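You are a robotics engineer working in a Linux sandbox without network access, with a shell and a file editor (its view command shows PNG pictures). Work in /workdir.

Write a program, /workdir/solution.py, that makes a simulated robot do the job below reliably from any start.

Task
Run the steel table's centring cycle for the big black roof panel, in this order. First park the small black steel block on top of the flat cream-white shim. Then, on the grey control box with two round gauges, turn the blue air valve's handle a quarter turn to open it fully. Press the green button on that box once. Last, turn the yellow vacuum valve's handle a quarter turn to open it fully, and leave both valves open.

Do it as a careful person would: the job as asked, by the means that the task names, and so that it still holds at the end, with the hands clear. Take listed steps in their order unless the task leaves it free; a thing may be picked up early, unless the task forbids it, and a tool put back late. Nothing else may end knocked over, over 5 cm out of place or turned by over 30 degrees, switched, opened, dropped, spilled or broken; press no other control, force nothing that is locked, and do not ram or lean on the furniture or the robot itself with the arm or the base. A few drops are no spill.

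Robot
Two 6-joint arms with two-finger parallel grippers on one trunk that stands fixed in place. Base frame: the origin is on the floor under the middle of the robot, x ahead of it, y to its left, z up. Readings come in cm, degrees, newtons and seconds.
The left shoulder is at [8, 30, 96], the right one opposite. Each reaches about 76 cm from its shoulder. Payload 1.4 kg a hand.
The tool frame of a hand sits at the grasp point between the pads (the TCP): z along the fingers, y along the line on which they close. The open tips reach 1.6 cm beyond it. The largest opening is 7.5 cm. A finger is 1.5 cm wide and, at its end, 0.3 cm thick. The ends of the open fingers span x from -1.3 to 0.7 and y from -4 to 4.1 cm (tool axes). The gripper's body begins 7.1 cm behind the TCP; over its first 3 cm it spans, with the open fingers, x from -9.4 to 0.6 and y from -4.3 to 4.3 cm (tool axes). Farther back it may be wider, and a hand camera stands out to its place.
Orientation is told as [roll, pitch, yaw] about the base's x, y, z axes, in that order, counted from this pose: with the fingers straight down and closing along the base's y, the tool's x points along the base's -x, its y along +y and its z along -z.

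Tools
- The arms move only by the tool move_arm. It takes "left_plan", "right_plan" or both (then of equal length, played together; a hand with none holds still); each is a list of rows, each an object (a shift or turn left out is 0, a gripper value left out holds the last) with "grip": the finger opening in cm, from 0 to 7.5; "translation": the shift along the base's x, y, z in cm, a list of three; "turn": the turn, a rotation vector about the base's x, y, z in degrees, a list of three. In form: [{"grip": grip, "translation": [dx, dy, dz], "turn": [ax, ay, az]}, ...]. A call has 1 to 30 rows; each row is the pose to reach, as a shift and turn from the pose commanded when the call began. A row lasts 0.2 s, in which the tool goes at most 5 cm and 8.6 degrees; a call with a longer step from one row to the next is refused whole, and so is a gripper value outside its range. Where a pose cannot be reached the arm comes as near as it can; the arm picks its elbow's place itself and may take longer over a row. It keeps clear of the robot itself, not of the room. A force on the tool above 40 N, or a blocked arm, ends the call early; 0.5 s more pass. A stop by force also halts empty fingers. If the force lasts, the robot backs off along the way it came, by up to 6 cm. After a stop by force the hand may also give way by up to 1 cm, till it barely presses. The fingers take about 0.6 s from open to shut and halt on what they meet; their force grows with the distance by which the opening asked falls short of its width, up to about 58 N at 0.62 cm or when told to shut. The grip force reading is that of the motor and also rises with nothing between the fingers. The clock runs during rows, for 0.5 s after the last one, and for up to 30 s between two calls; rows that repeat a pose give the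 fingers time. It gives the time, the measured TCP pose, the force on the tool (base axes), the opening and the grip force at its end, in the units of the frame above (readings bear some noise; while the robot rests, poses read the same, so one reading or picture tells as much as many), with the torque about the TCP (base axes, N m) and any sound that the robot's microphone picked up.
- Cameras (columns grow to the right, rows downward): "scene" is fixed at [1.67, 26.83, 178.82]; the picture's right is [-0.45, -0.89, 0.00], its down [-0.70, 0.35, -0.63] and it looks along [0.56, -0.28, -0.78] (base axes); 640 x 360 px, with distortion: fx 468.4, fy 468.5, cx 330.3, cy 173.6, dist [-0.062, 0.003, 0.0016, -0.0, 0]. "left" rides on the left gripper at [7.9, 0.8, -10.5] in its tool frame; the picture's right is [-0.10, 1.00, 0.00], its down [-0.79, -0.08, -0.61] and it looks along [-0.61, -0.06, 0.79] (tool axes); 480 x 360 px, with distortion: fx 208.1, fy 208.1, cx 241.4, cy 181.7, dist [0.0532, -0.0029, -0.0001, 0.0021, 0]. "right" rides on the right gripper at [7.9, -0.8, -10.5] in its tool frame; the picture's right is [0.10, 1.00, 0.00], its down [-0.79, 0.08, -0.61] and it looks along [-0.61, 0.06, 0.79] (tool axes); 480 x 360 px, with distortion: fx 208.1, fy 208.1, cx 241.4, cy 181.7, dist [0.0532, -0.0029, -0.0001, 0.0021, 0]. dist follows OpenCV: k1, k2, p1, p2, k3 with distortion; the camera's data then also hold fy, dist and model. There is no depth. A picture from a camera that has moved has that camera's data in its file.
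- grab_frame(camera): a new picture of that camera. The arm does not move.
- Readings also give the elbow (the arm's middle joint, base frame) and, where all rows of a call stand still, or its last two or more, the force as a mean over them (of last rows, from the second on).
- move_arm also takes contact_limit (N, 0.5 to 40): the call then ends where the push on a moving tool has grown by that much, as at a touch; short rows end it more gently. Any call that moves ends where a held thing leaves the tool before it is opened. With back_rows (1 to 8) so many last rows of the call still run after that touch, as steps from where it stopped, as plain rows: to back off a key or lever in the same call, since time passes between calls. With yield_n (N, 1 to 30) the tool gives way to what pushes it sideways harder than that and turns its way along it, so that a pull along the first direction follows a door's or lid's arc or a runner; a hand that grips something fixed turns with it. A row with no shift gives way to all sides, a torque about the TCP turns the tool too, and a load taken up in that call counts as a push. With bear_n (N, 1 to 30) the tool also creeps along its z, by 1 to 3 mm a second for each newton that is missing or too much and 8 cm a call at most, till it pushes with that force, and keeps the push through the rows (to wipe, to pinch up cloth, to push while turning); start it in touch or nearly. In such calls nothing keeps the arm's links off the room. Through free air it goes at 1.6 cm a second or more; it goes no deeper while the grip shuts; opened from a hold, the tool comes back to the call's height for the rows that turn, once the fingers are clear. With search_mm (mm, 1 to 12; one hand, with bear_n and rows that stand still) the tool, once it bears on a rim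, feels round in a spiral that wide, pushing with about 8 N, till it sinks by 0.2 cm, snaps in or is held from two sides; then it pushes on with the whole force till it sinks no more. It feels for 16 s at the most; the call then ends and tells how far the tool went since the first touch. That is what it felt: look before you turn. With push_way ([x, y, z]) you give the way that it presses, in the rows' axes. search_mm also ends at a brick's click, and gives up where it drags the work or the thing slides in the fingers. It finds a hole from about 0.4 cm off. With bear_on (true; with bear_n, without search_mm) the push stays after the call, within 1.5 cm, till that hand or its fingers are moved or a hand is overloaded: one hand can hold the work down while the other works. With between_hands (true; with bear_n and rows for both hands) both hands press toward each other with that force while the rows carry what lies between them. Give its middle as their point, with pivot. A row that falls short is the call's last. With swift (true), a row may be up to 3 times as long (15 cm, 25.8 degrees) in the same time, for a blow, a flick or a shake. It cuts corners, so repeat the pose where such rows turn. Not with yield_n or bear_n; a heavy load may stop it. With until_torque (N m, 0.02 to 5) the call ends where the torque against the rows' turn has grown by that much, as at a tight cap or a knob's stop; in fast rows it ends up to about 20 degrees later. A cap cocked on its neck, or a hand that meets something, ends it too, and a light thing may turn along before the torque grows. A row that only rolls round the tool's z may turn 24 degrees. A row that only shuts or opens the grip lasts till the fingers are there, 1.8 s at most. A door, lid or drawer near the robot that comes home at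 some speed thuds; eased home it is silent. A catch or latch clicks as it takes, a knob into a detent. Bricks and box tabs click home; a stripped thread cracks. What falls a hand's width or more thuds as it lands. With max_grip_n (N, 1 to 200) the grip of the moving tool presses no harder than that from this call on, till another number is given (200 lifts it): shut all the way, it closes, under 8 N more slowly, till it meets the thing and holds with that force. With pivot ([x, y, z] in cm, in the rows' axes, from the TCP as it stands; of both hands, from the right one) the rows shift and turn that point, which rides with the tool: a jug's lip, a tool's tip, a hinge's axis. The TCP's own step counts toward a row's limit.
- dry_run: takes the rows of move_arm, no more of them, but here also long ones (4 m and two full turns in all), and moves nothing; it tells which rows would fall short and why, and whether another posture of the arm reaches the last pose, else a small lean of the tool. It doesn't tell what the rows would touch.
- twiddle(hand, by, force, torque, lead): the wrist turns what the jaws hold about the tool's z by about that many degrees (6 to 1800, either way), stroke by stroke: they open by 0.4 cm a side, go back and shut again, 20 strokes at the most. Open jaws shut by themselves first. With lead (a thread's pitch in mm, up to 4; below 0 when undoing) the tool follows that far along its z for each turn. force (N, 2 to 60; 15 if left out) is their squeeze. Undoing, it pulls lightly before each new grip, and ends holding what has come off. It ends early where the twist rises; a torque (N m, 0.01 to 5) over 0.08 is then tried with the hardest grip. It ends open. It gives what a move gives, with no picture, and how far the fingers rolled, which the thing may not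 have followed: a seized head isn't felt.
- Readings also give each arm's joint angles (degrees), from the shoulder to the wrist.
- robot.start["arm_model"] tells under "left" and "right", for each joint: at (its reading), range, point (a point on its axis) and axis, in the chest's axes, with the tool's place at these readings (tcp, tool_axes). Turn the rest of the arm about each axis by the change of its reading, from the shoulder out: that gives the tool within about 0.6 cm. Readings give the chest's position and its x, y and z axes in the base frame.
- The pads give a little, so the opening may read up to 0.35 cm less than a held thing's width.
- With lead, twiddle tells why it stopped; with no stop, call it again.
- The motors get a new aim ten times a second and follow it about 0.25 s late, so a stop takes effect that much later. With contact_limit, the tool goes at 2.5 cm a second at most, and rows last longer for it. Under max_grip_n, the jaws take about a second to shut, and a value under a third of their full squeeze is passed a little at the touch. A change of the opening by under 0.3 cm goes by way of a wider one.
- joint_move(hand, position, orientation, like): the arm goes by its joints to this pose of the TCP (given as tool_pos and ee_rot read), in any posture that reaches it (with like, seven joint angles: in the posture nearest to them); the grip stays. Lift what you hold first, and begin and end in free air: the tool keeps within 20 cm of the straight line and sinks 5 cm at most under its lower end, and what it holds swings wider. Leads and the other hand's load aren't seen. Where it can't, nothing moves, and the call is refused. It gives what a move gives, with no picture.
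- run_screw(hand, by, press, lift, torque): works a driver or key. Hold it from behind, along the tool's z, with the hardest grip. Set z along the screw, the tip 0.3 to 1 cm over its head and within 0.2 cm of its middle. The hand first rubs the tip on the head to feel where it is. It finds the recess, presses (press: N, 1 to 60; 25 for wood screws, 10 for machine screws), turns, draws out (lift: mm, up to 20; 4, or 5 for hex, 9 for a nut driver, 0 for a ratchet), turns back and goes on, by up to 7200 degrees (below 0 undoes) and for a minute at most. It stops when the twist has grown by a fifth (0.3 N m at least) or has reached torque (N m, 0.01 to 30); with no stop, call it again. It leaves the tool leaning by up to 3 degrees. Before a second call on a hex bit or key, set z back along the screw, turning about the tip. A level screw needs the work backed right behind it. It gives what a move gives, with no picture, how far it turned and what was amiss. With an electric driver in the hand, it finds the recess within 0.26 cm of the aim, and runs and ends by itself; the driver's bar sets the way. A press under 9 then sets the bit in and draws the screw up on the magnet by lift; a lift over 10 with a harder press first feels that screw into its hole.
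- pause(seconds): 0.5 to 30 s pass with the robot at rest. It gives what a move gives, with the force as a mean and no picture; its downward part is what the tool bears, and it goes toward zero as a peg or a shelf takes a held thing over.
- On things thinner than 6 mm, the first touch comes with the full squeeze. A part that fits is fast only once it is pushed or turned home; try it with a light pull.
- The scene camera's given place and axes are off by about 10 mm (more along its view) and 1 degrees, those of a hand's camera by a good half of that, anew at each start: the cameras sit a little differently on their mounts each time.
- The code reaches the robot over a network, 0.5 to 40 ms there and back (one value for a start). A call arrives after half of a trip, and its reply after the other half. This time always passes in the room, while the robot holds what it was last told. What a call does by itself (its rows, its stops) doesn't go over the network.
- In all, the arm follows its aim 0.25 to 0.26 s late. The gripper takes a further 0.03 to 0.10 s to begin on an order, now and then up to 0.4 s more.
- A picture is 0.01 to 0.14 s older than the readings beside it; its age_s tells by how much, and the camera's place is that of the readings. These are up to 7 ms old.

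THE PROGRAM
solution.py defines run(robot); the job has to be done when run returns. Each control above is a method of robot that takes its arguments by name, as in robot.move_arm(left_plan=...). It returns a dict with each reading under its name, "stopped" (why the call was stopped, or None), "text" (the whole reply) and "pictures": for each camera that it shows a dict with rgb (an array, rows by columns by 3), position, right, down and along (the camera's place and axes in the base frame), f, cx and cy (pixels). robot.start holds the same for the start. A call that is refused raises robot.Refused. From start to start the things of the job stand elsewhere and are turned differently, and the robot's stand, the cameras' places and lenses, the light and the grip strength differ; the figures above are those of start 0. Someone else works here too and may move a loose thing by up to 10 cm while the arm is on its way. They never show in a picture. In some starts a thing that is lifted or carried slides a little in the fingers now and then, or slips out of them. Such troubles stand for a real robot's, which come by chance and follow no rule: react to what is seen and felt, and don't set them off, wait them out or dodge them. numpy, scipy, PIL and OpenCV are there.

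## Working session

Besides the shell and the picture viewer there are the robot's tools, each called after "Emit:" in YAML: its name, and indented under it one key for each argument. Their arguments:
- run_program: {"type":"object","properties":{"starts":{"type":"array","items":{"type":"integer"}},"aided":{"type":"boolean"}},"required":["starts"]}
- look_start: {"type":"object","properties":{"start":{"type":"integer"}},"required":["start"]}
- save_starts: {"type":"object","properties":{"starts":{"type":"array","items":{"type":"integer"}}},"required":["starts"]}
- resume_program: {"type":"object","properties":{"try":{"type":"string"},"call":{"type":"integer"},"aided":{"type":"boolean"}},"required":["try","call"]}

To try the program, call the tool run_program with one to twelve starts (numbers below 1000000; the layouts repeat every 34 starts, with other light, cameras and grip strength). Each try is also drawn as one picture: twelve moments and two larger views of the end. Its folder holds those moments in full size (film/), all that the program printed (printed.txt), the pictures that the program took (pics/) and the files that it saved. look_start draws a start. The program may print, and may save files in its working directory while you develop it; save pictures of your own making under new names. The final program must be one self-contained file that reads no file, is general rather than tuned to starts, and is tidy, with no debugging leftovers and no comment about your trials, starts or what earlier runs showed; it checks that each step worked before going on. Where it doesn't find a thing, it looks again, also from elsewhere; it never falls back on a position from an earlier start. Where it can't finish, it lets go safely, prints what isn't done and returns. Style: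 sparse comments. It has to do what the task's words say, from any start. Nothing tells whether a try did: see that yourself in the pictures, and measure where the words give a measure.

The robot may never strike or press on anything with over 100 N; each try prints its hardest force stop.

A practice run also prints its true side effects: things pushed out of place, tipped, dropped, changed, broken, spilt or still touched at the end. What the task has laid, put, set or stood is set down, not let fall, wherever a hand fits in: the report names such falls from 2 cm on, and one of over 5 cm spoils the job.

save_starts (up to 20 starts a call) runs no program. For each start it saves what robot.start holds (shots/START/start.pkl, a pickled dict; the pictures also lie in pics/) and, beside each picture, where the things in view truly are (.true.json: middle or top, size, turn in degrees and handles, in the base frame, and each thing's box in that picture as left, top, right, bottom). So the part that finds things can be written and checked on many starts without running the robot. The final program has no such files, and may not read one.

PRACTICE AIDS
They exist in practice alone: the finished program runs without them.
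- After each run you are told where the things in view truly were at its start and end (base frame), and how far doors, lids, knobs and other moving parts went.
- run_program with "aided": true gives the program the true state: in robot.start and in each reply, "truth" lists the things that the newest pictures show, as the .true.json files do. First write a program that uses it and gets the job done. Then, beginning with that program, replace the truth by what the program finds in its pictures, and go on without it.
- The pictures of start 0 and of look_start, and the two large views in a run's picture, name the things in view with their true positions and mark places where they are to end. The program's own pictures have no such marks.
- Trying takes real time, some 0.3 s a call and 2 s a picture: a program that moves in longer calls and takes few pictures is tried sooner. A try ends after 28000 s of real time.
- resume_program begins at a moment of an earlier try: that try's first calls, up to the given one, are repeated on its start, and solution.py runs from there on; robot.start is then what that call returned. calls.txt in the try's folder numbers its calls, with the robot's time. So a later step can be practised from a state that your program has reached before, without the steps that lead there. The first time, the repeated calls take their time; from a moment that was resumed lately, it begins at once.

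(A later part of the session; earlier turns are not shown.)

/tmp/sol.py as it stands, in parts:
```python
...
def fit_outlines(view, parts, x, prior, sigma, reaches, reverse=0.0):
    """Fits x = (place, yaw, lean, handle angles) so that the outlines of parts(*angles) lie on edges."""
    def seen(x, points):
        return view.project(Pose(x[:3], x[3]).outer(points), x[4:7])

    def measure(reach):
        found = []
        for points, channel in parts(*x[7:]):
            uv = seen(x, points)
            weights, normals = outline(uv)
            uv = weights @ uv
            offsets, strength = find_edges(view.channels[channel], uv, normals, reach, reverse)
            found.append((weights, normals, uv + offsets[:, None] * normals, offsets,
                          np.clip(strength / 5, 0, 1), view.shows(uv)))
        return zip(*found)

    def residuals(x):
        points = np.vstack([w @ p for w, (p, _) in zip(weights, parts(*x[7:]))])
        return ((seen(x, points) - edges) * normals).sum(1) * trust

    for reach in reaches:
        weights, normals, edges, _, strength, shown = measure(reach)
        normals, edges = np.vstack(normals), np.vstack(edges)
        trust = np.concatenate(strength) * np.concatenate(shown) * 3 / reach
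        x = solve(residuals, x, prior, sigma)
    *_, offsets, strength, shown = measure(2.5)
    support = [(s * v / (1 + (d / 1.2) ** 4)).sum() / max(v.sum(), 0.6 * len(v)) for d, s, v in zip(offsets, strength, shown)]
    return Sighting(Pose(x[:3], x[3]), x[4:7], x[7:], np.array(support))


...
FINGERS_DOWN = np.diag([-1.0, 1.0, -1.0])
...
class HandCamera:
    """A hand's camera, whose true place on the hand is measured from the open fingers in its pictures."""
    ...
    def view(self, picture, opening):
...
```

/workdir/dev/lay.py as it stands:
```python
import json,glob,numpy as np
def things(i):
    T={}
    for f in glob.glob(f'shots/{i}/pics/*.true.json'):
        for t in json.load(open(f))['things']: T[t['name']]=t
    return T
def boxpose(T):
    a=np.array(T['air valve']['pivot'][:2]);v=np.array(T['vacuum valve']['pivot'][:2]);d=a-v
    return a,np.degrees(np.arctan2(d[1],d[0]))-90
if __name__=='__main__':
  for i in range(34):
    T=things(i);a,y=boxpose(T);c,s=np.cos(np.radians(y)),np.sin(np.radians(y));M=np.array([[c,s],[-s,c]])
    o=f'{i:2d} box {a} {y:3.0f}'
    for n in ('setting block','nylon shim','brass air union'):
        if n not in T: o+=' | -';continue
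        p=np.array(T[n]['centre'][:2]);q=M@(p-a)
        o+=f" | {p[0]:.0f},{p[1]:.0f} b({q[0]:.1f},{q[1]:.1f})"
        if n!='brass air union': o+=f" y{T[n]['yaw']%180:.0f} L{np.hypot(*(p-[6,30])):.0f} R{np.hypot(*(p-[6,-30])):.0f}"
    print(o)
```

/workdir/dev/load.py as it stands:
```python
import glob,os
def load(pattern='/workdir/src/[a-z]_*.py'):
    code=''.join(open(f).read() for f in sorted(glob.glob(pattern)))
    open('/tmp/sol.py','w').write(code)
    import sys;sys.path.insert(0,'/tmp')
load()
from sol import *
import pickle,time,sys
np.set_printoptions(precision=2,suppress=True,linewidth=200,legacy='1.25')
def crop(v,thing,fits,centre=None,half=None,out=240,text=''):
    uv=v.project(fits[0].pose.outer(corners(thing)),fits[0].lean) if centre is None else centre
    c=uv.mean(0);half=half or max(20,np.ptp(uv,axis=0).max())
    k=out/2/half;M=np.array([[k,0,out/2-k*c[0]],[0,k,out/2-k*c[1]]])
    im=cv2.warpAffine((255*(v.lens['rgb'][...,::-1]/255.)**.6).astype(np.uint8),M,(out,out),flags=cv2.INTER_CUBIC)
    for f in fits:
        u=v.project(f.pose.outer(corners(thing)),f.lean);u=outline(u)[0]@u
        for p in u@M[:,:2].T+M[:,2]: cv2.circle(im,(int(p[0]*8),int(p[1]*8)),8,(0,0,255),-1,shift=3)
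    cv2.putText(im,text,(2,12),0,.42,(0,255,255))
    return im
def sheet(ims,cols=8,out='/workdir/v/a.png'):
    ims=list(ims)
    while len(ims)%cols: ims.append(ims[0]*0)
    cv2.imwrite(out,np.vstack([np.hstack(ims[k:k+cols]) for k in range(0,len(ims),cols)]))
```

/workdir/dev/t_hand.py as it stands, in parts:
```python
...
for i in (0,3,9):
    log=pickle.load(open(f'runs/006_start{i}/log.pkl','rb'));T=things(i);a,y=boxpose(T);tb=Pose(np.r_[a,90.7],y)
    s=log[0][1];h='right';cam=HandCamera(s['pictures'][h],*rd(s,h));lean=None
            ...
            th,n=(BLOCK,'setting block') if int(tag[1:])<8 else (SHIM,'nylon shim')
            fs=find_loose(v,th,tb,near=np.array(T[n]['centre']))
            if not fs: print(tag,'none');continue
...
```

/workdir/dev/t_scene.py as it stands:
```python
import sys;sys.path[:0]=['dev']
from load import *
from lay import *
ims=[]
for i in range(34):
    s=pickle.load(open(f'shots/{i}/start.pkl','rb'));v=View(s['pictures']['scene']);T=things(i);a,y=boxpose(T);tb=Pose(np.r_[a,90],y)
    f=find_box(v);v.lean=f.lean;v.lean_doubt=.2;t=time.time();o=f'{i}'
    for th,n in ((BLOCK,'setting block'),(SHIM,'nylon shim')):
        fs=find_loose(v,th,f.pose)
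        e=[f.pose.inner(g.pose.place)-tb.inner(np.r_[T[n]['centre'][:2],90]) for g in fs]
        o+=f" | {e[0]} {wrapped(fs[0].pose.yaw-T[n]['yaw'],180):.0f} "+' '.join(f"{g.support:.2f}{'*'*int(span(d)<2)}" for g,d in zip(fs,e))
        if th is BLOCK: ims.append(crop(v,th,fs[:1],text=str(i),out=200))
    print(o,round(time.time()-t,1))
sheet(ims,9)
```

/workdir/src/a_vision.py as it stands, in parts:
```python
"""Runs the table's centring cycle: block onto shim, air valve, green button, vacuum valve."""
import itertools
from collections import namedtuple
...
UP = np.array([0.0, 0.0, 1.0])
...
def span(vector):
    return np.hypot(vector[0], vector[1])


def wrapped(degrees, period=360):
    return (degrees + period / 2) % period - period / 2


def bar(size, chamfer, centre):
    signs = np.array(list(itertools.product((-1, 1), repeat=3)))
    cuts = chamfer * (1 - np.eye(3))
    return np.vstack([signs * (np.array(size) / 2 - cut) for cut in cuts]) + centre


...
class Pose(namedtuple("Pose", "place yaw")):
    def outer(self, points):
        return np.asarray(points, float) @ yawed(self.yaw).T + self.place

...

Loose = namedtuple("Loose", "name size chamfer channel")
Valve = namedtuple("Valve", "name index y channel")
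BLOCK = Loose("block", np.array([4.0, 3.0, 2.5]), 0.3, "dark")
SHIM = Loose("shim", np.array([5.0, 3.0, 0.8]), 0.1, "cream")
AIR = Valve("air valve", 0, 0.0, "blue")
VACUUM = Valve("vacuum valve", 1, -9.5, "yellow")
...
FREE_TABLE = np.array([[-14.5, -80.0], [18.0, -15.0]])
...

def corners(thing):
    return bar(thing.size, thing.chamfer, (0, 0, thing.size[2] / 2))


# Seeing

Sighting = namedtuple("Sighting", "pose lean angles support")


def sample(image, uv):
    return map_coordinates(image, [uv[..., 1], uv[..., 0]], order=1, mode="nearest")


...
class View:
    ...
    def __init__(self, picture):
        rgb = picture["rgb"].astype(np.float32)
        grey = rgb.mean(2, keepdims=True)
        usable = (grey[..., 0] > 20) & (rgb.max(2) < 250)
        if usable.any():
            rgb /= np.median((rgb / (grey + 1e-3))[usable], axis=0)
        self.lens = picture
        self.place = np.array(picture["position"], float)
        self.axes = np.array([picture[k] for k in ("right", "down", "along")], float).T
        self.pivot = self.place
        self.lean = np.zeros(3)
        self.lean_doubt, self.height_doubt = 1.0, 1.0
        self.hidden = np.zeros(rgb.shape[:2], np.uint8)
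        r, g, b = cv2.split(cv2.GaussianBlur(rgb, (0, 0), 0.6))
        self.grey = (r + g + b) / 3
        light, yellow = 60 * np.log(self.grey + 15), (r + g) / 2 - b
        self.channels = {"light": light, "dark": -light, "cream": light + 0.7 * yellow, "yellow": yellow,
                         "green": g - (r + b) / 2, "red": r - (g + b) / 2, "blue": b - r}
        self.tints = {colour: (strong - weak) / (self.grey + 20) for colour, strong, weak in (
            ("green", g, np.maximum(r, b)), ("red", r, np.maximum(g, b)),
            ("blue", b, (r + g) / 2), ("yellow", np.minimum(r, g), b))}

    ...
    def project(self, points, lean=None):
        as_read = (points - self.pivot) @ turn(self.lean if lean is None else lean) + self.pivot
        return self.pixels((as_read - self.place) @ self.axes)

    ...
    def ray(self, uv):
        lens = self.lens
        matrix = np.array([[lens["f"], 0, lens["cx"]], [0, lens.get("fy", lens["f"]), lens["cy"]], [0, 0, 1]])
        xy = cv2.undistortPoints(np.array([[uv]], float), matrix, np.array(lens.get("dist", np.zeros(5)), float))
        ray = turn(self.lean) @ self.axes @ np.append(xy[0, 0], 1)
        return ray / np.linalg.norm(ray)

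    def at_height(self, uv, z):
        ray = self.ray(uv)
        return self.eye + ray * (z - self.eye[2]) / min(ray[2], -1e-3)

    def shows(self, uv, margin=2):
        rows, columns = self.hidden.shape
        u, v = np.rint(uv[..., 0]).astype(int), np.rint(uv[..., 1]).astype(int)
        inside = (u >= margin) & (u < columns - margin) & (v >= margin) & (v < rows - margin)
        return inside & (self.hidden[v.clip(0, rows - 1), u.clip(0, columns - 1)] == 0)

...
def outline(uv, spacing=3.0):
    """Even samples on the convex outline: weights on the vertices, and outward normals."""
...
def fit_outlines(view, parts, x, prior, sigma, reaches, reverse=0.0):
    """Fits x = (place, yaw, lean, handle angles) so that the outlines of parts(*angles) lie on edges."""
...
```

View /workdir/v/a.png

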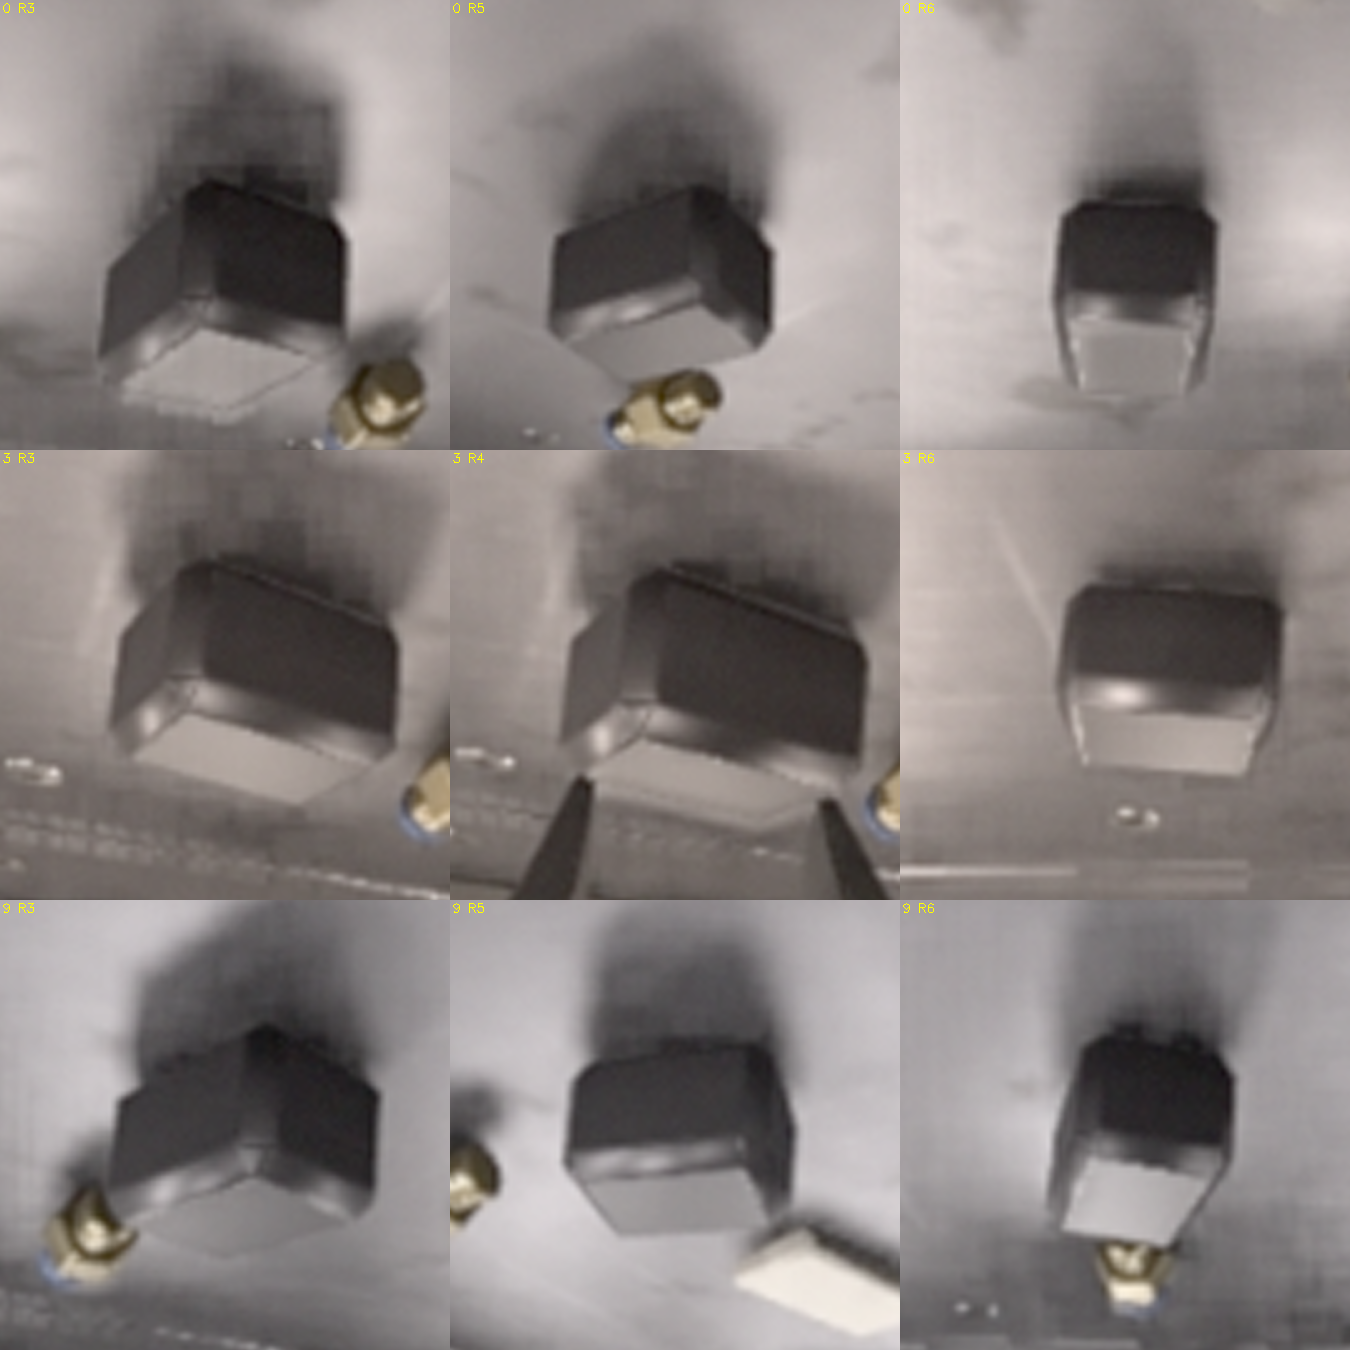

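```bash
cd /workdir; python3 - <<'E'
s=open('src/a_vision.py').read()
s=s.replace('''Loose = namedtuple("Loose", "name size chamfer channel")
''','''Loose = namedtuple("Loose", "name size chamfer channel shades")
''').replace('''BLOCK = Loose("block", np.array([4.0, 3.0, 2.5]), 0.3, "dark")
SHIM = Loose("shim", np.array([5.0, 3.0, 0.8]), 0.1, "cream")
''','''# shades: of the reflection, the sides, the bevel and the top, against the table's 0
BLOCK = Loose("block", np.array([4.0, 3.0, 2.5]), 0.375, "light", (-0.5, -1.0, -0.5, -0.15))
SHIM = Loose("shim", np.array([5.0, 3.0, 0.8]), 0.12, "cream", (-0.1, 0.5, 0.9, 1.0))
''')
s=s.replace('''def corners(thing):
    return bar(thing.size, thing.chamfer, (0, 0, thing.size[2] / 2))
''','''def corners(thing):
    return bar(thing.size, thing.chamfer, (0, 0, thing.size[2] / 2))


def layers(thing):
    """Corners of a thing's reflection, sides, bevel and top."""
    points = corners(thing)
    z, shoulder = points[:, 2], thing.size[2] - thing.chamfer
    lower = points[z < shoulder + 0.01]
    return lower * [1, 1, -0.6], lower, points[z > shoulder - 0.01], points[z > shoulder + 0.01]
''')
s=s.replace('''        self.channels = {"light": light, "dark": -light, "cream": light + 0.7 * yellow, "yellow": yellow,
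                         "green": g - (r + b) / 2, "red": r - (g + b) / 2, "blue": b - r}
''','''        bright = 60 * self.grey / (cv2.GaussianBlur(self.grey, (0, 0), 10) + 15)
        self.channels = {"light": light, "cream": light + 0.7 * yellow, "bright": bright, "dark": -bright,
                         "pale": bright + 0.4 * yellow, "yellow": yellow, "blue": b - r,
                         "green": g - (r + b) / 2, "red": r - (g + b) / 2}
''')
open('src/a_vision.py','w').write(s)
E
cat > src/b_loose.py <<'E'


def sketch(view, thing, pose, middle, zoom, half):
    """How the thing would look, and the pixels that count, in a patch round `middle`."""
    fine = 3
    drawing = np.zeros((fine * (2 * half + 1),) * 2, np.float32)
    counts = np.zeros(drawing.shape, np.uint8)
    for k, (points, shade) in enumerate(zip(layers(thing), thing.shades)):
        uv = ((view.project(pose.outer(points)) - middle) * zoom + half) * fine + 1
        hull = cv2.convexHull(np.rint(uv).astype(np.int32))
        cv2.fillConvexPoly(drawing, hull, shade)
        if k == 0:
            drawing = cv2.blur(drawing, (4 * fine + 1,) * 2)
        else:
            cv2.fillConvexPoly(counts, hull, 1)
    counts = cv2.dilate(counts[1::fine, 1::fine].copy(), cv2.getStructuringElement(cv2.MORPH_ELLIPSE, (9, 9)))
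    return cv2.blur(drawing, (fine + 2,) * 2)[1::fine, 1::fine], counts.astype(np.float32)


def matches(view, thing, place, yaws, scales, reach):
    """For each yaw and scale, the pose within `reach` of a place whose sketch correlates best, the best first."""
    rise = UP * thing.size[2] / 2
    centre, per_cm, half = place + rise, 6, 26
    distance = np.linalg.norm(centre - view.eye)
    middle, zoom = view.project(centre), per_cm * distance / view.lens["f"]
    steps = np.arange(-half - int(reach * per_cm), half + int(reach * per_cm) + 1) / zoom
    uv = middle + np.stack(np.meshgrid(steps, steps), -1)
    shown = view.shows(uv, 0).astype(np.float32)
    image = sample(view.channels[thing.channel], uv).astype(np.float32)
    image = (image - image.mean()) * shown
    found = []
    for yaw, scale in itertools.product(yaws, scales):
        pose = Pose(view.eye + (centre - view.eye) * scale - rise, yaw)
        drawing, counts = sketch(view, thing, pose, middle, zoom, half)
        n, i, ii, d, dd, both = (cv2.matchTemplate(a, b, cv2.TM_CCORR) for a, b in (
            (shown, counts), (image, counts), (image ** 2, counts),
            (shown, counts * drawing), (shown, counts * drawing ** 2), (image, counts * drawing)))
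        n = n + 1
        spread = np.maximum(ii - i * i / n + 40 * n, 1) * np.maximum(dd - d * d / n, 5)
        score = (both - i * d / n) / np.sqrt(spread) * np.minimum(n / (0.7 * counts.sum() + 1), 1)
        row, column = np.unravel_index(score.argmax(), score.shape)
        centre_seen = view.eye + view.ray(uv[row + half, column + half]) * distance * scale
        found.append((score.max() - 0.3 * abs(scale - 1), Pose(centre_seen - rise, yaw)))
    return sorted(found, key=lambda match: -match[0])


def has_colour(view, thing, pose):
    uv = view.project(pose.outer(corners(thing)))
    rim = outline(uv)[0] @ uv
    inside = np.vstack([rim.mean(0) + share * (rim - rim.mean(0)) for share in (0.25, 0.5, 0.72)])
    inside = inside[view.shows(inside)]
    if len(inside) < 15:
        return False
    yellow, grey = sample(view.tints["yellow"], inside), sample(view.grey, inside)
    if thing is BLOCK:
        return np.percentile(yellow, 70) < 0.13
    return np.median(yellow) < 0.25 and np.median(grey) > 100


def fit_loose(view, thing, pose, level):
    """Refines a pose on the edges of a thing that stands at about this level."""
    parts = ([(corners(thing), "dark"), (layers(thing)[3], "bright")] if thing is BLOCK else
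             [(corners(thing), "pale"), (layers(thing)[2], "pale")])
    prior = np.r_[pose.place[:2], level, pose.yaw, view.lean]
    sigma = np.r_[3, 3, view.height_doubt, 20, np.full(3, view.lean_doubt)]
    start = np.r_[pose.place, pose.yaw, view.lean]
    fit = fit_outlines(view, lambda: parts, start, prior, sigma, (3, 2, 1.5), reverse=0.3)
    leaning = copy.copy(view)
    leaning.lean = fit.lean
    likeness = matches(leaning, thing, fit.pose.place, [fit.pose.yaw], [1], 0.2)[0][0]
    misfit = ((fit.pose.place[2] - level) / view.height_doubt) ** 2 + (((fit.lean - view.lean) / view.lean_doubt) ** 2).sum()
    support = likeness * (0.5 + 0.5 * fit.support.max()) * has_colour(leaning, thing, fit.pose) - 0.004 * misfit
    return fit._replace(support=support)


def sight_near(view, thing, place, reach=1.5):
    found = matches(view, thing, place, range(0, 180, 10), (0.88, 0.94, 1, 1.06, 1.12), reach)
    crosswise = next(m for m in found if abs(wrapped(m[1].yaw - found[0][1].yaw, 180)) > 35)
    return max((fit_loose(view, thing, pose, place[2]) for _, pose in (found[0], crosswise)), key=lambda fit: fit.support)


def search_table(view, thing, box, near=None, radius=14.0, most=3):
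    """Sightings of a thing on the free table, the best first."""
    low, high = FREE_TABLE
    rough = []
    for x, y in itertools.product(np.arange(low[0] + 1.5, high[0], 4), np.arange(high[1] - 2, low[1], -4)):
        place = box.outer([x, y, 0])
        if (near is None or span(place - near) < radius) and view.shows(view.project(place)):
            score, pose = matches(view, thing, place, (0, 45, 90, 135), [1], 2.4)[0]
            spot = view.at_height(view.project(pose.place), box.place[2])
            inner = box.inner(spot)[:2]
            if np.all(inner > low - 1) and np.all(inner < high) and has_colour(view, thing, pose):
                rough.append((score, spot))
    spots = []
    for score, spot in sorted(rough, key=lambda guess: -guess[0]):
        if score > 0.4 and len(spots) < most and all(span(spot - other) > 3 for other in spots):
            spots.append(spot)
    return sorted((sight_near(view, thing, spot, 1.0) for spot in spots), key=lambda fit: -fit.support)
E
sed -i 's/^import itertools/import copy\nimport itertools/' src/a_vision.py
sed -i 's/find_loose(/search_table(/' dev/t_hand.py dev/t_scene.py
python3 - <<'E'
s=open('/workdir/dev/load.py').read()
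s=s.replace("""        u=v.project(f.pose.outer(corners(thing)),f.lean);u=outline(u)[0]@u
""","""        u=[v.project(f.pose.outer(c),f.lean) for c in (corners(thing),layers(thing)[3 if thing is BLOCK else 2])];u=np.vstack([outline(a)[0]@a for a in u])
""")
open('/workdir/dev/load.py','w').write(s)
E
sed -i 's/Pose(np.r_\[a,90.7\],y)/Pose(np.r_[a,90.3],y)/' dev/t_hand.py
python3 dev/t_hand.py | grep -v "^box"
```

```text
0 R0 [ 0.36 -0.1   0.38] 1 [-2.22  3.15  0.69] [0.8, 0.54, 0.49] 9.1
0 R1 [ 0.29 -0.86  0.45] 1 [-4.15  3.37  0.64] [0.76, 0.31, 0.3] 6.2
0 R2 [ 0.63 -0.24  0.54] 0 [-1.87  2.16  0.63] [0.79, 0.32, 0.3] 5.6
0 R3 [0.81 0.09 0.48] -1 [0.58 1.17 0.76] [0.78, 0.38, 0.29] 3.0
0 R4 [1.   0.05 0.32] -3 [-1.16  4.45  0.68] [0.68, 0.62, 0.4] 3.0
0 R5 [-0.52 -0.13  0.52] 88 [2.45 2.99 0.77] [0.68, 0.25, 0.25] 3.3
0 R6 [0.26 0.16 0.52] -1 [-0.17  4.42  0.7 ] [0.79, 0.33, 0.29] 3.8
0 R7 [ 0.7  -0.2   0.33] 1 [-1.25  2.38  0.7 ] [0.8, 0.48, 0.39] 3.6
0 R8 [0.6  0.65 0.17] -0 [-3.34  2.72  0.58] [0.78, 0.42, 0.28] 2.6
0 R9 [0.59 0.69 0.42] 0 [-3.38  2.63  0.56] [0.75, 0.36, 0.36] 2.7
0 R10 [0.66 0.87 0.53] 0 [-3.29  2.04  0.55] [0.74, 0.36, 0.31] 2.2
0 R11 [ 2.32  1.86 -0.04] -3 [-2.42  5.05  0.56] [0.67, 0.43, 0.35] 2.0
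0 R12 [ 1.    1.27 -0.38] 2 [-3.96  1.25  0.53] [0.75, 0.27, 0.22] 2.6
0 R13 [0.5  0.86 0.52] 0 [-2.36  2.83  0.59] [0.75, 0.4, 0.39] 3.2
0 R14 [0.64 0.94 0.15] -2 [-2.04  3.23  0.61] [0.75, 0.39, 0.35] 3.4
[ 1.19 -0.1  -0.4  -0.04  0.22  0.16]
3 R0 [ 0.49  0.22 -0.06] 2 [-2.5   1.41  0.75] [0.8, 0.52, 0.25] 7.8
3 R1 [ 0.71 -0.44  0.34] 2 [-4.27  1.44  0.72] [0.8, 0.26] 4.4
3 R2 [ 0.31 -0.17  0.43] 8 [-3.36  1.6   0.75] [0.73, 0.26] 4.7
3 R3 [ 0.76  0.52 -0.5 ] -4 [-0.31  5.07  0.86] [0.57, 0.29, 0.28] 3.2
3 R4 [-0.32 -0.01  0.46] 14 [-2.13  4.99  0.79] [0.61, 0.33, 0.28] 3.8
3 R5 [-0.37 -0.26  0.4 ] -1 [-2.36  2.41  0.71] [0.73, 0.24] 3.2
3 R6 [0.47 0.18 0.33] -4 [-1.93  1.63  0.72] [0.81, 0.28] 3.3
3 R7 [ 0.04 -0.24  0.48] 9 [-2.58  1.61  0.76] [0.74, 0.39, 0.39] 3.7
3 R8 [0.21 0.39 0.09] -1 [-3.64  1.5   0.75] [0.81, 0.41, 0.3] 3.0
3 R9 [0.22 0.66 0.1 ] -1 [-3.34  1.47  0.75] [0.78, 0.35, 0.35] 3.5
3 R10 [0.33 0.78 0.25] -1 [-2.8   0.99  0.75] [0.75, 0.4, 0.28] 3.1
3 R11 [0.5  0.81 0.4 ] -0 [-2.95  0.75  0.74] [0.78, 0.44, 0.35] 3.2
3 R12 [-0.03  0.55 -0.04] -2 [-2.78  1.77  0.77] [0.67, 0.27] 2.4
3 R13 [ 0.56  0.69 -0.42] -1 [-2.21  3.64  0.74] [0.7, 0.44, 0.42] 3.2
3 R14 [ 0.51  0.33 -0.3 ] -1 [-3.67  2.02  0.7 ] [0.76, 0.41, 0.37] 2.6
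[-0.01 -0.23  0.08  0.47  0.15  0.06]
9 R0 [ 0.45  0.39 -0.33] 2 [-0.37  0.64  2.47] [0.8, 0.42, 0.29] 8.1
9 R1 [ 0.5   0.52 -0.16] 1 [-1.18  0.47  2.48] [0.81, 0.38, 0.35] 5.7
9 R2 [-0.34  0.13  0.43] 14 [-1.2  -0.2   2.51] [0.66, 0.38, 0.31] 5.7
9 R3 [-0.56 -0.03  0.37] 17 [-1.2   0.01  2.5 ] [0.64, 0.37, 0.33] 3.2
9 R4 [-0.57  0.13  0.34] 15 [0.01 3.53 2.54] [0.64, 0.38, 0.32] 3.3
9 R5 [ 0.12  0.44 -0.04] -1 [ 0.39 -0.1   2.5 ] [0.8, 0.47, 0.32] 2.9
9 R6 [0.59 0.21 0.08] 1 [-2.38  0.84  2.53] [0.82, 0.38, 0.27] 3.2
9 R7 [-0.05 -0.25  0.03] 8 [-2.78  0.95  2.49] [0.72, 0.35, 0.31] 3.0
9 R8 [ 0.7   0.39 -0.21] 1 [-2.61 -0.22  2.45] [0.83, 0.38, 0.37] 2.4
9 R9 [ 0.65  0.41 -0.22] 1 [-3.13 -0.18  2.43] [0.76, 0.4, 0.33] 2.3
9 R10 [0.71 0.52 0.01] 2 [-2.7  -1.23  2.42] [0.73, 0.48, 0.36] 2.5
9 R11 [0.76 0.5  0.26] 2 [-2.3  -2.02  2.42] [0.72, 0.54, 0.34] 2.8
9 R12 [ 0.58  0.59 -0.68] 0 [-2.43 -0.28  2.44] [0.7, 0.39, 0.29] 2.9
9 R13 [ 1.26  0.43 -0.31] -1 [-1.32  0.87  2.46] [0.73, 0.4, 0.28] 2.1
9 R14 [ 0.83  0.29 -0.14] 0 [-2.38  0.01  2.45] [0.8, 0.36, 0.33] 2.5
[ 0.85 -0.09 -0.12 -0.46 -0.17  0.28]
```

View /workdir/v/a.png

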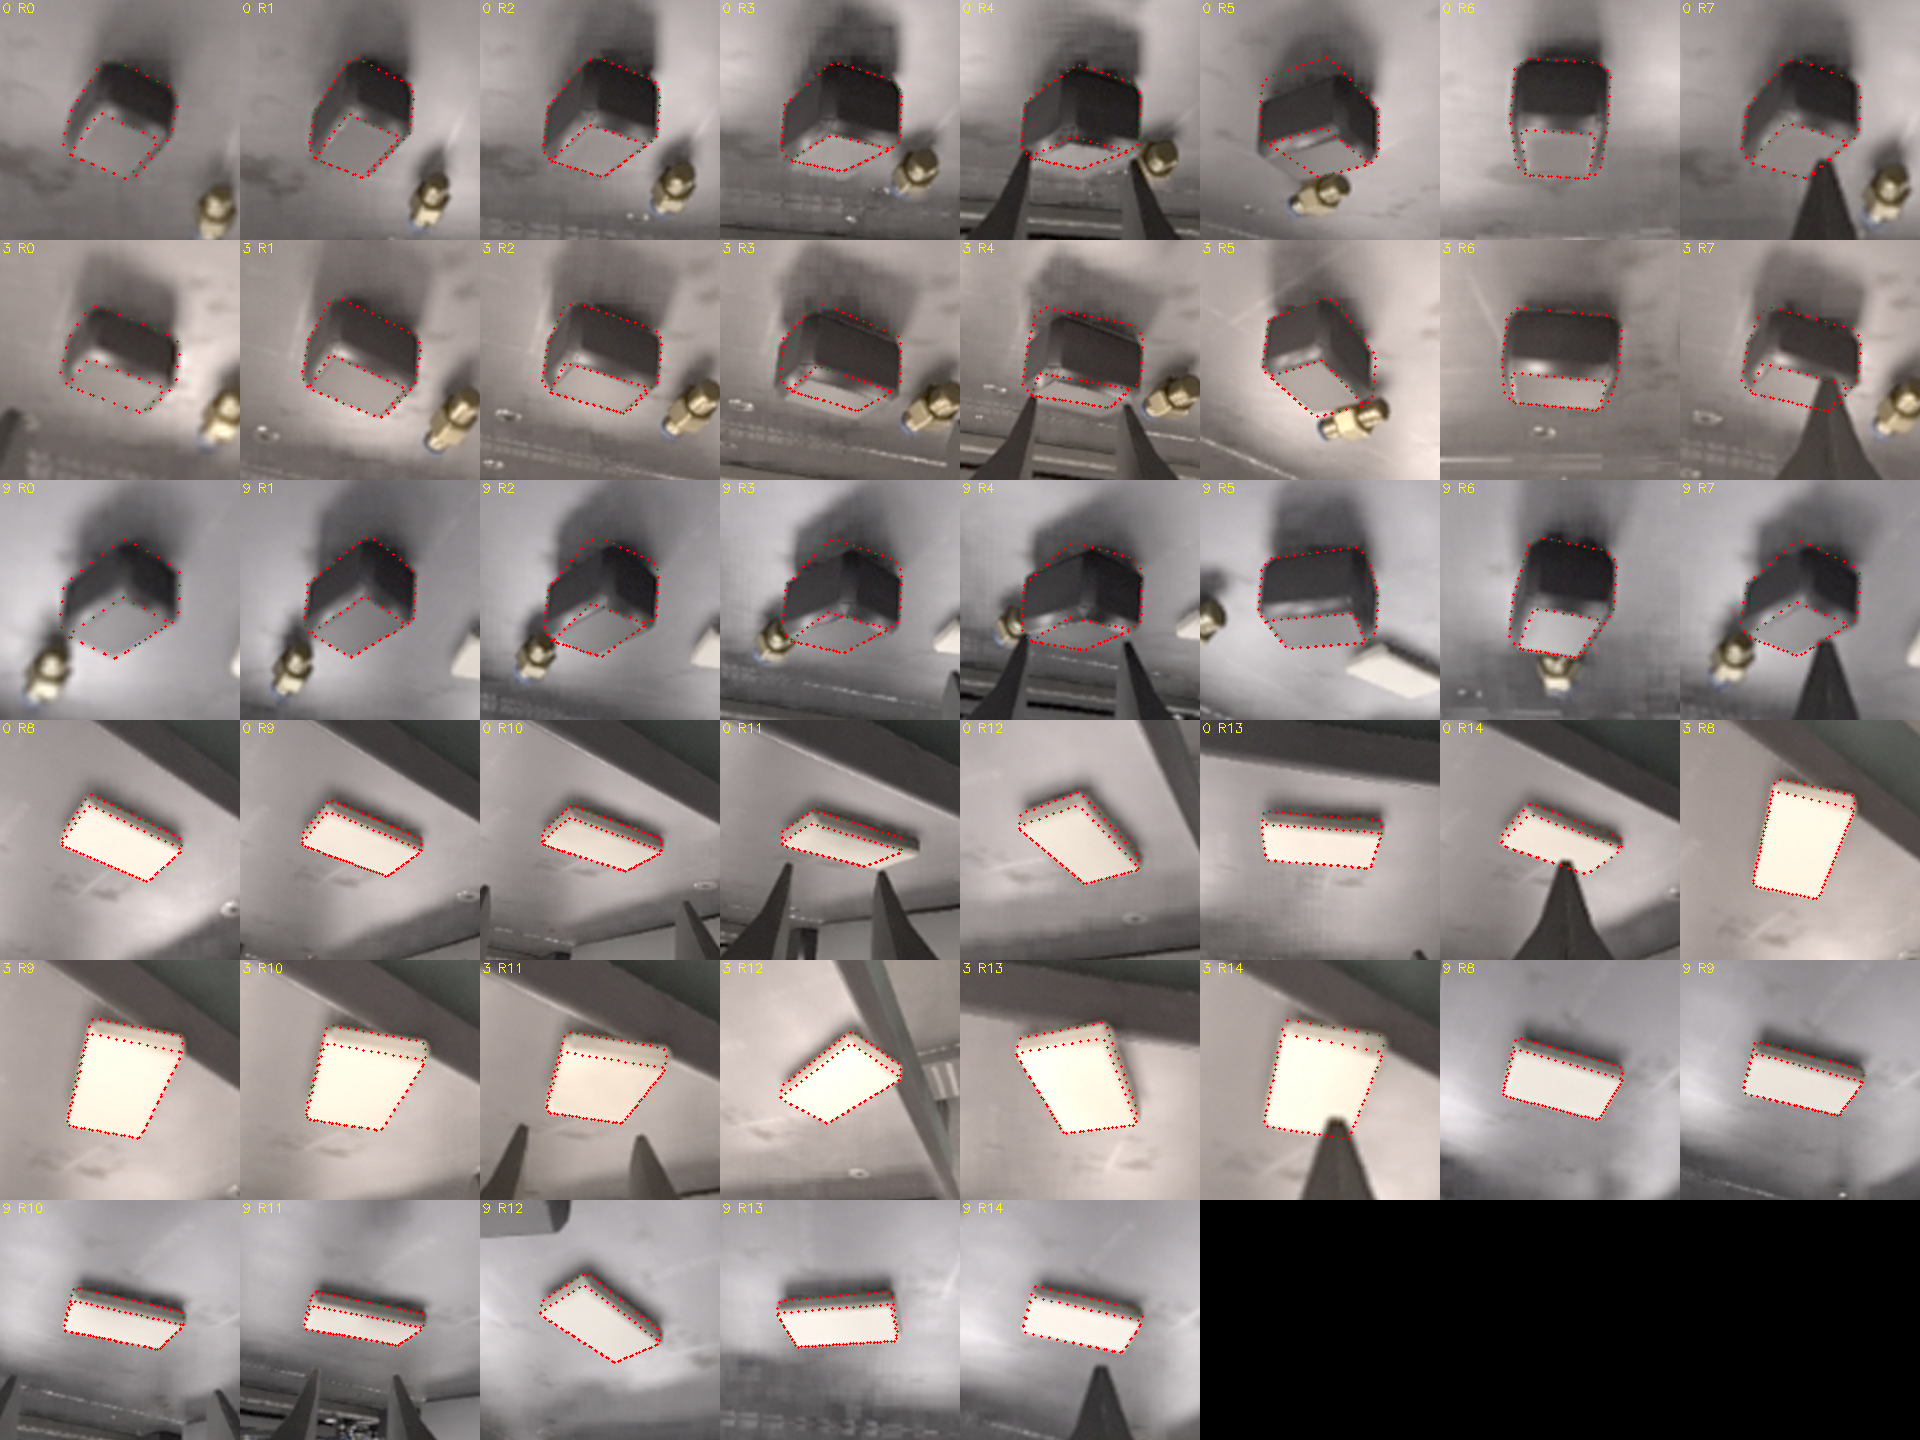

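```bash
cd /workdir; cat > dev/t_near.py <<'E'
import sys;sys.path[:0]=['dev']
from load import *
import sol
from lay import *
def rd(r,h): return np.array(r[h+'_tool_pos']),Rotation.from_euler('xyz',r[h+'_ee_rot'],degrees=True).as_matrix()@FINGERS_DOWN
LEAN={0:(-1.5,3,.7),3:(-1.9,2,.8),9:(-1,.6,2.5)}
import os
if not os.path.exists('/tmp/near.pkl'):
  D=[]
  for i in (0,3,9):
    log=pickle.load(open(f'runs/006_start{i}/log.pkl','rb'));T=things(i)
    s=log[0][1];h='right';cam=HandCamera(s['pictures'][h],*rd(s,h))
    for tag,r in log[1:]:
        if 'left_tool_pos' in r: last=r
        if h in r['pictures'] and tag[0]=='R':
            v=cam.view(r['pictures'][h],last[h+'_opening']);v.height_doubt=.5;v.lean=np.array(LEAN[i]);v.lean_doubt=1.2
            th,n=(BLOCK,'setting block') if int(tag[1:])<8 else (SHIM,'nylon shim')
            D.append((f'{i} {tag}',v,th.name,T[n]))
  pickle.dump(D,open('/tmp/near.pkl','wb'))
D=pickle.load(open('/tmp/near.pkl','rb'));ims=[]
for tag,v,name,t in D:
    th=sol.BLOCK if name=='block' else sol.SHIM
    if th is sol.SHIM and len(sys.argv)<2: continue
    t0=time.time();f=sight_near(v,th,np.r_[t['centre'][:2],90.3]+[.5,.3,0])
    print(tag,f.pose.place-np.r_[t['centre'][:2],90],f"{wrapped(f.pose.yaw-t['yaw'],180):.0f}",f.lean,round(f.support,2),round(time.time()-t0,1))
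    ims.append(crop(v,th,[f],text=tag))
sheet(ims)
E
python3 - <<'E'
s=open('/workdir/src/b_loose.py').read()
a=s.index('def fit_loose');b=s.index('def search_table')
s=s[:a]+'''def fit_loose(view, thing, pose, level):
    """Refines a pose on the edges of a thing that stands at about this level."""
    parts = ([(corners(thing), "dark"), (layers(thing)[3], "bright")] if thing is BLOCK else
             [(corners(thing), "pale"), (layers(thing)[2], "pale")])
    prior = np.r_[pose.place[:2], level, pose.yaw, view.lean]
    sigma = np.r_[3, 3, view.height_doubt, 20, np.full(3, view.lean_doubt)]
    start = np.r_[pose.place, pose.yaw, view.lean]
    reach = np.clip(0.45 * view.lens["f"] / np.linalg.norm(pose.place - view.eye), 2.5, 6)
    fit = fit_outlines(view, lambda: parts, start, prior, sigma, np.geomspace(reach, 1.5, 4), reverse=0.3)
    leaning = copy.copy(view)
    leaning.lean = fit.lean
    likeness = matches(leaning, thing, fit.pose.place, [fit.pose.yaw], [1], 0.2)[0][0]
    misfit = ((fit.pose.place[2] - level) / view.height_doubt) ** 2 + (((fit.lean - view.lean) / view.lean_doubt) ** 2).sum()
    support = likeness * (0.25 + 0.75 * fit.support.mean()) * has_colour(leaning, thing, fit.pose) - 0.003 * misfit
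    return fit._replace(support=support)


def sight_near(view, thing, place, reach=1.5, tries=8):
    found = matches(view, thing, place, range(0, 180, 10), (0.88, 0.94, 1, 1.06, 1.12), reach)
    starts = []
    for _, pose in found:
        if len(starts) < tries and all(abs(wrapped(pose.yaw - other.yaw, 180)) > 15
                                       or span(pose.place - other.place) > 0.09 * span(pose.place - view.eye)
                                       for other in starts):
            starts.append(pose)
    return max((fit_loose(view, thing, pose, place[2]) for pose in starts), key=lambda fit: fit.support)


'''+s[b:]
open('/workdir/src/b_loose.py','w').write(s)
s=open('/workdir/src/a_vision.py').read()
s=s.replace('(-0.5, -1.0, -0.5, -0.15)','(-0.65, -1.0, -0.45, -0.1)').replace('(1 + (d / 1.2) ** 4)','(1 + d ** 2)')
open('/workdir/src/a_vision.py','w').write(s)
E
python3 dev/t_near.py
```

```text
0 R0 [ 0.26 -0.14  0.38] 1 [-2.4   3.34  0.68] 0.73 1.0
0 R1 [ 0.42 -0.66  0.51] 1 [-3.27  2.81  0.7 ] 0.63 1.0
0 R2 [ 0.63 -0.29  0.51] -0 [-2.27  2.37  0.71] 0.69 1.0
0 R3 [0.81 0.07 0.49] -1 [0.26 1.09 0.68] 0.65 1.3
0 R4 [0.92 0.06 0.65] -2 [-0.4   0.88  0.74] 0.64 1.1
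0 R5 [ 0.28 -0.12  0.18] -1 [-0.9   3.33  0.68] 0.68 1.1
0 R6 [0.36 0.08 0.56] -0 [-0.93  3.85  0.8 ] 0.69 1.1
0 R7 [ 0.71 -0.26  0.27] 0 [-1.72  2.58  0.69] 0.68 1.0
3 R0 [ 0.52  0.35 -0.08] 2 [-2.06  1.44  0.8 ] 0.64 1.0
3 R1 [ 0.76 -0.13  0.31] 0 [-2.95  1.46  0.79] 0.71 1.2
3 R2 [0.47 0.22 0.38] -1 [-1.23  1.73  0.78] 0.64 1.1
3 R3 [ 0.06 -0.18  0.47] 10 [-3.7   1.79  0.77] 0.59 1.1
3 R4 [0.03 0.19 0.65] -2 [-2.06  5.11  0.82] 0.65 1.0
3 R5 [0.11 0.36 0.22] -2 [0.05 1.59 0.91] 0.7 1.1
3 R6 [0.61 0.18 0.35] -2 [-2.08  1.16  0.83] 0.73 1.1
3 R7 [0.57 0.16 0.2 ] -3 [-0.79  1.67  0.76] 0.61 1.1
9 R0 [ 0.65  0.42 -0.3 ] -0 [-0.44  0.24  2.46] 0.66 1.0
9 R1 [ 0.46  0.45 -0.16] 1 [-1.47  0.53  2.5 ] 0.66 1.1
9 R2 [ 0.43  0.45 -0.06] 1 [-1.58  0.36  2.46] 0.62 1.1
9 R3 [-0.35 -0.02  0.23] 13 [-2.44  0.04  2.48] 0.49 1.0
9 R4 [ 0.79  0.74 -0.02] -1 [ 0.74 -0.21  2.54] 0.52 1.2
9 R5 [ 0.15  0.42 -0.03] -1 [ 0.22 -0.28  2.54] 0.71 1.2
9 R6 [0.64 0.21 0.05] 1 [-2.27  0.86  2.46] 0.75 1.2
9 R7 [ 0.56  0.2  -0.04] 0 [-0.94  0.09  2.47] 0.64 1.2
```

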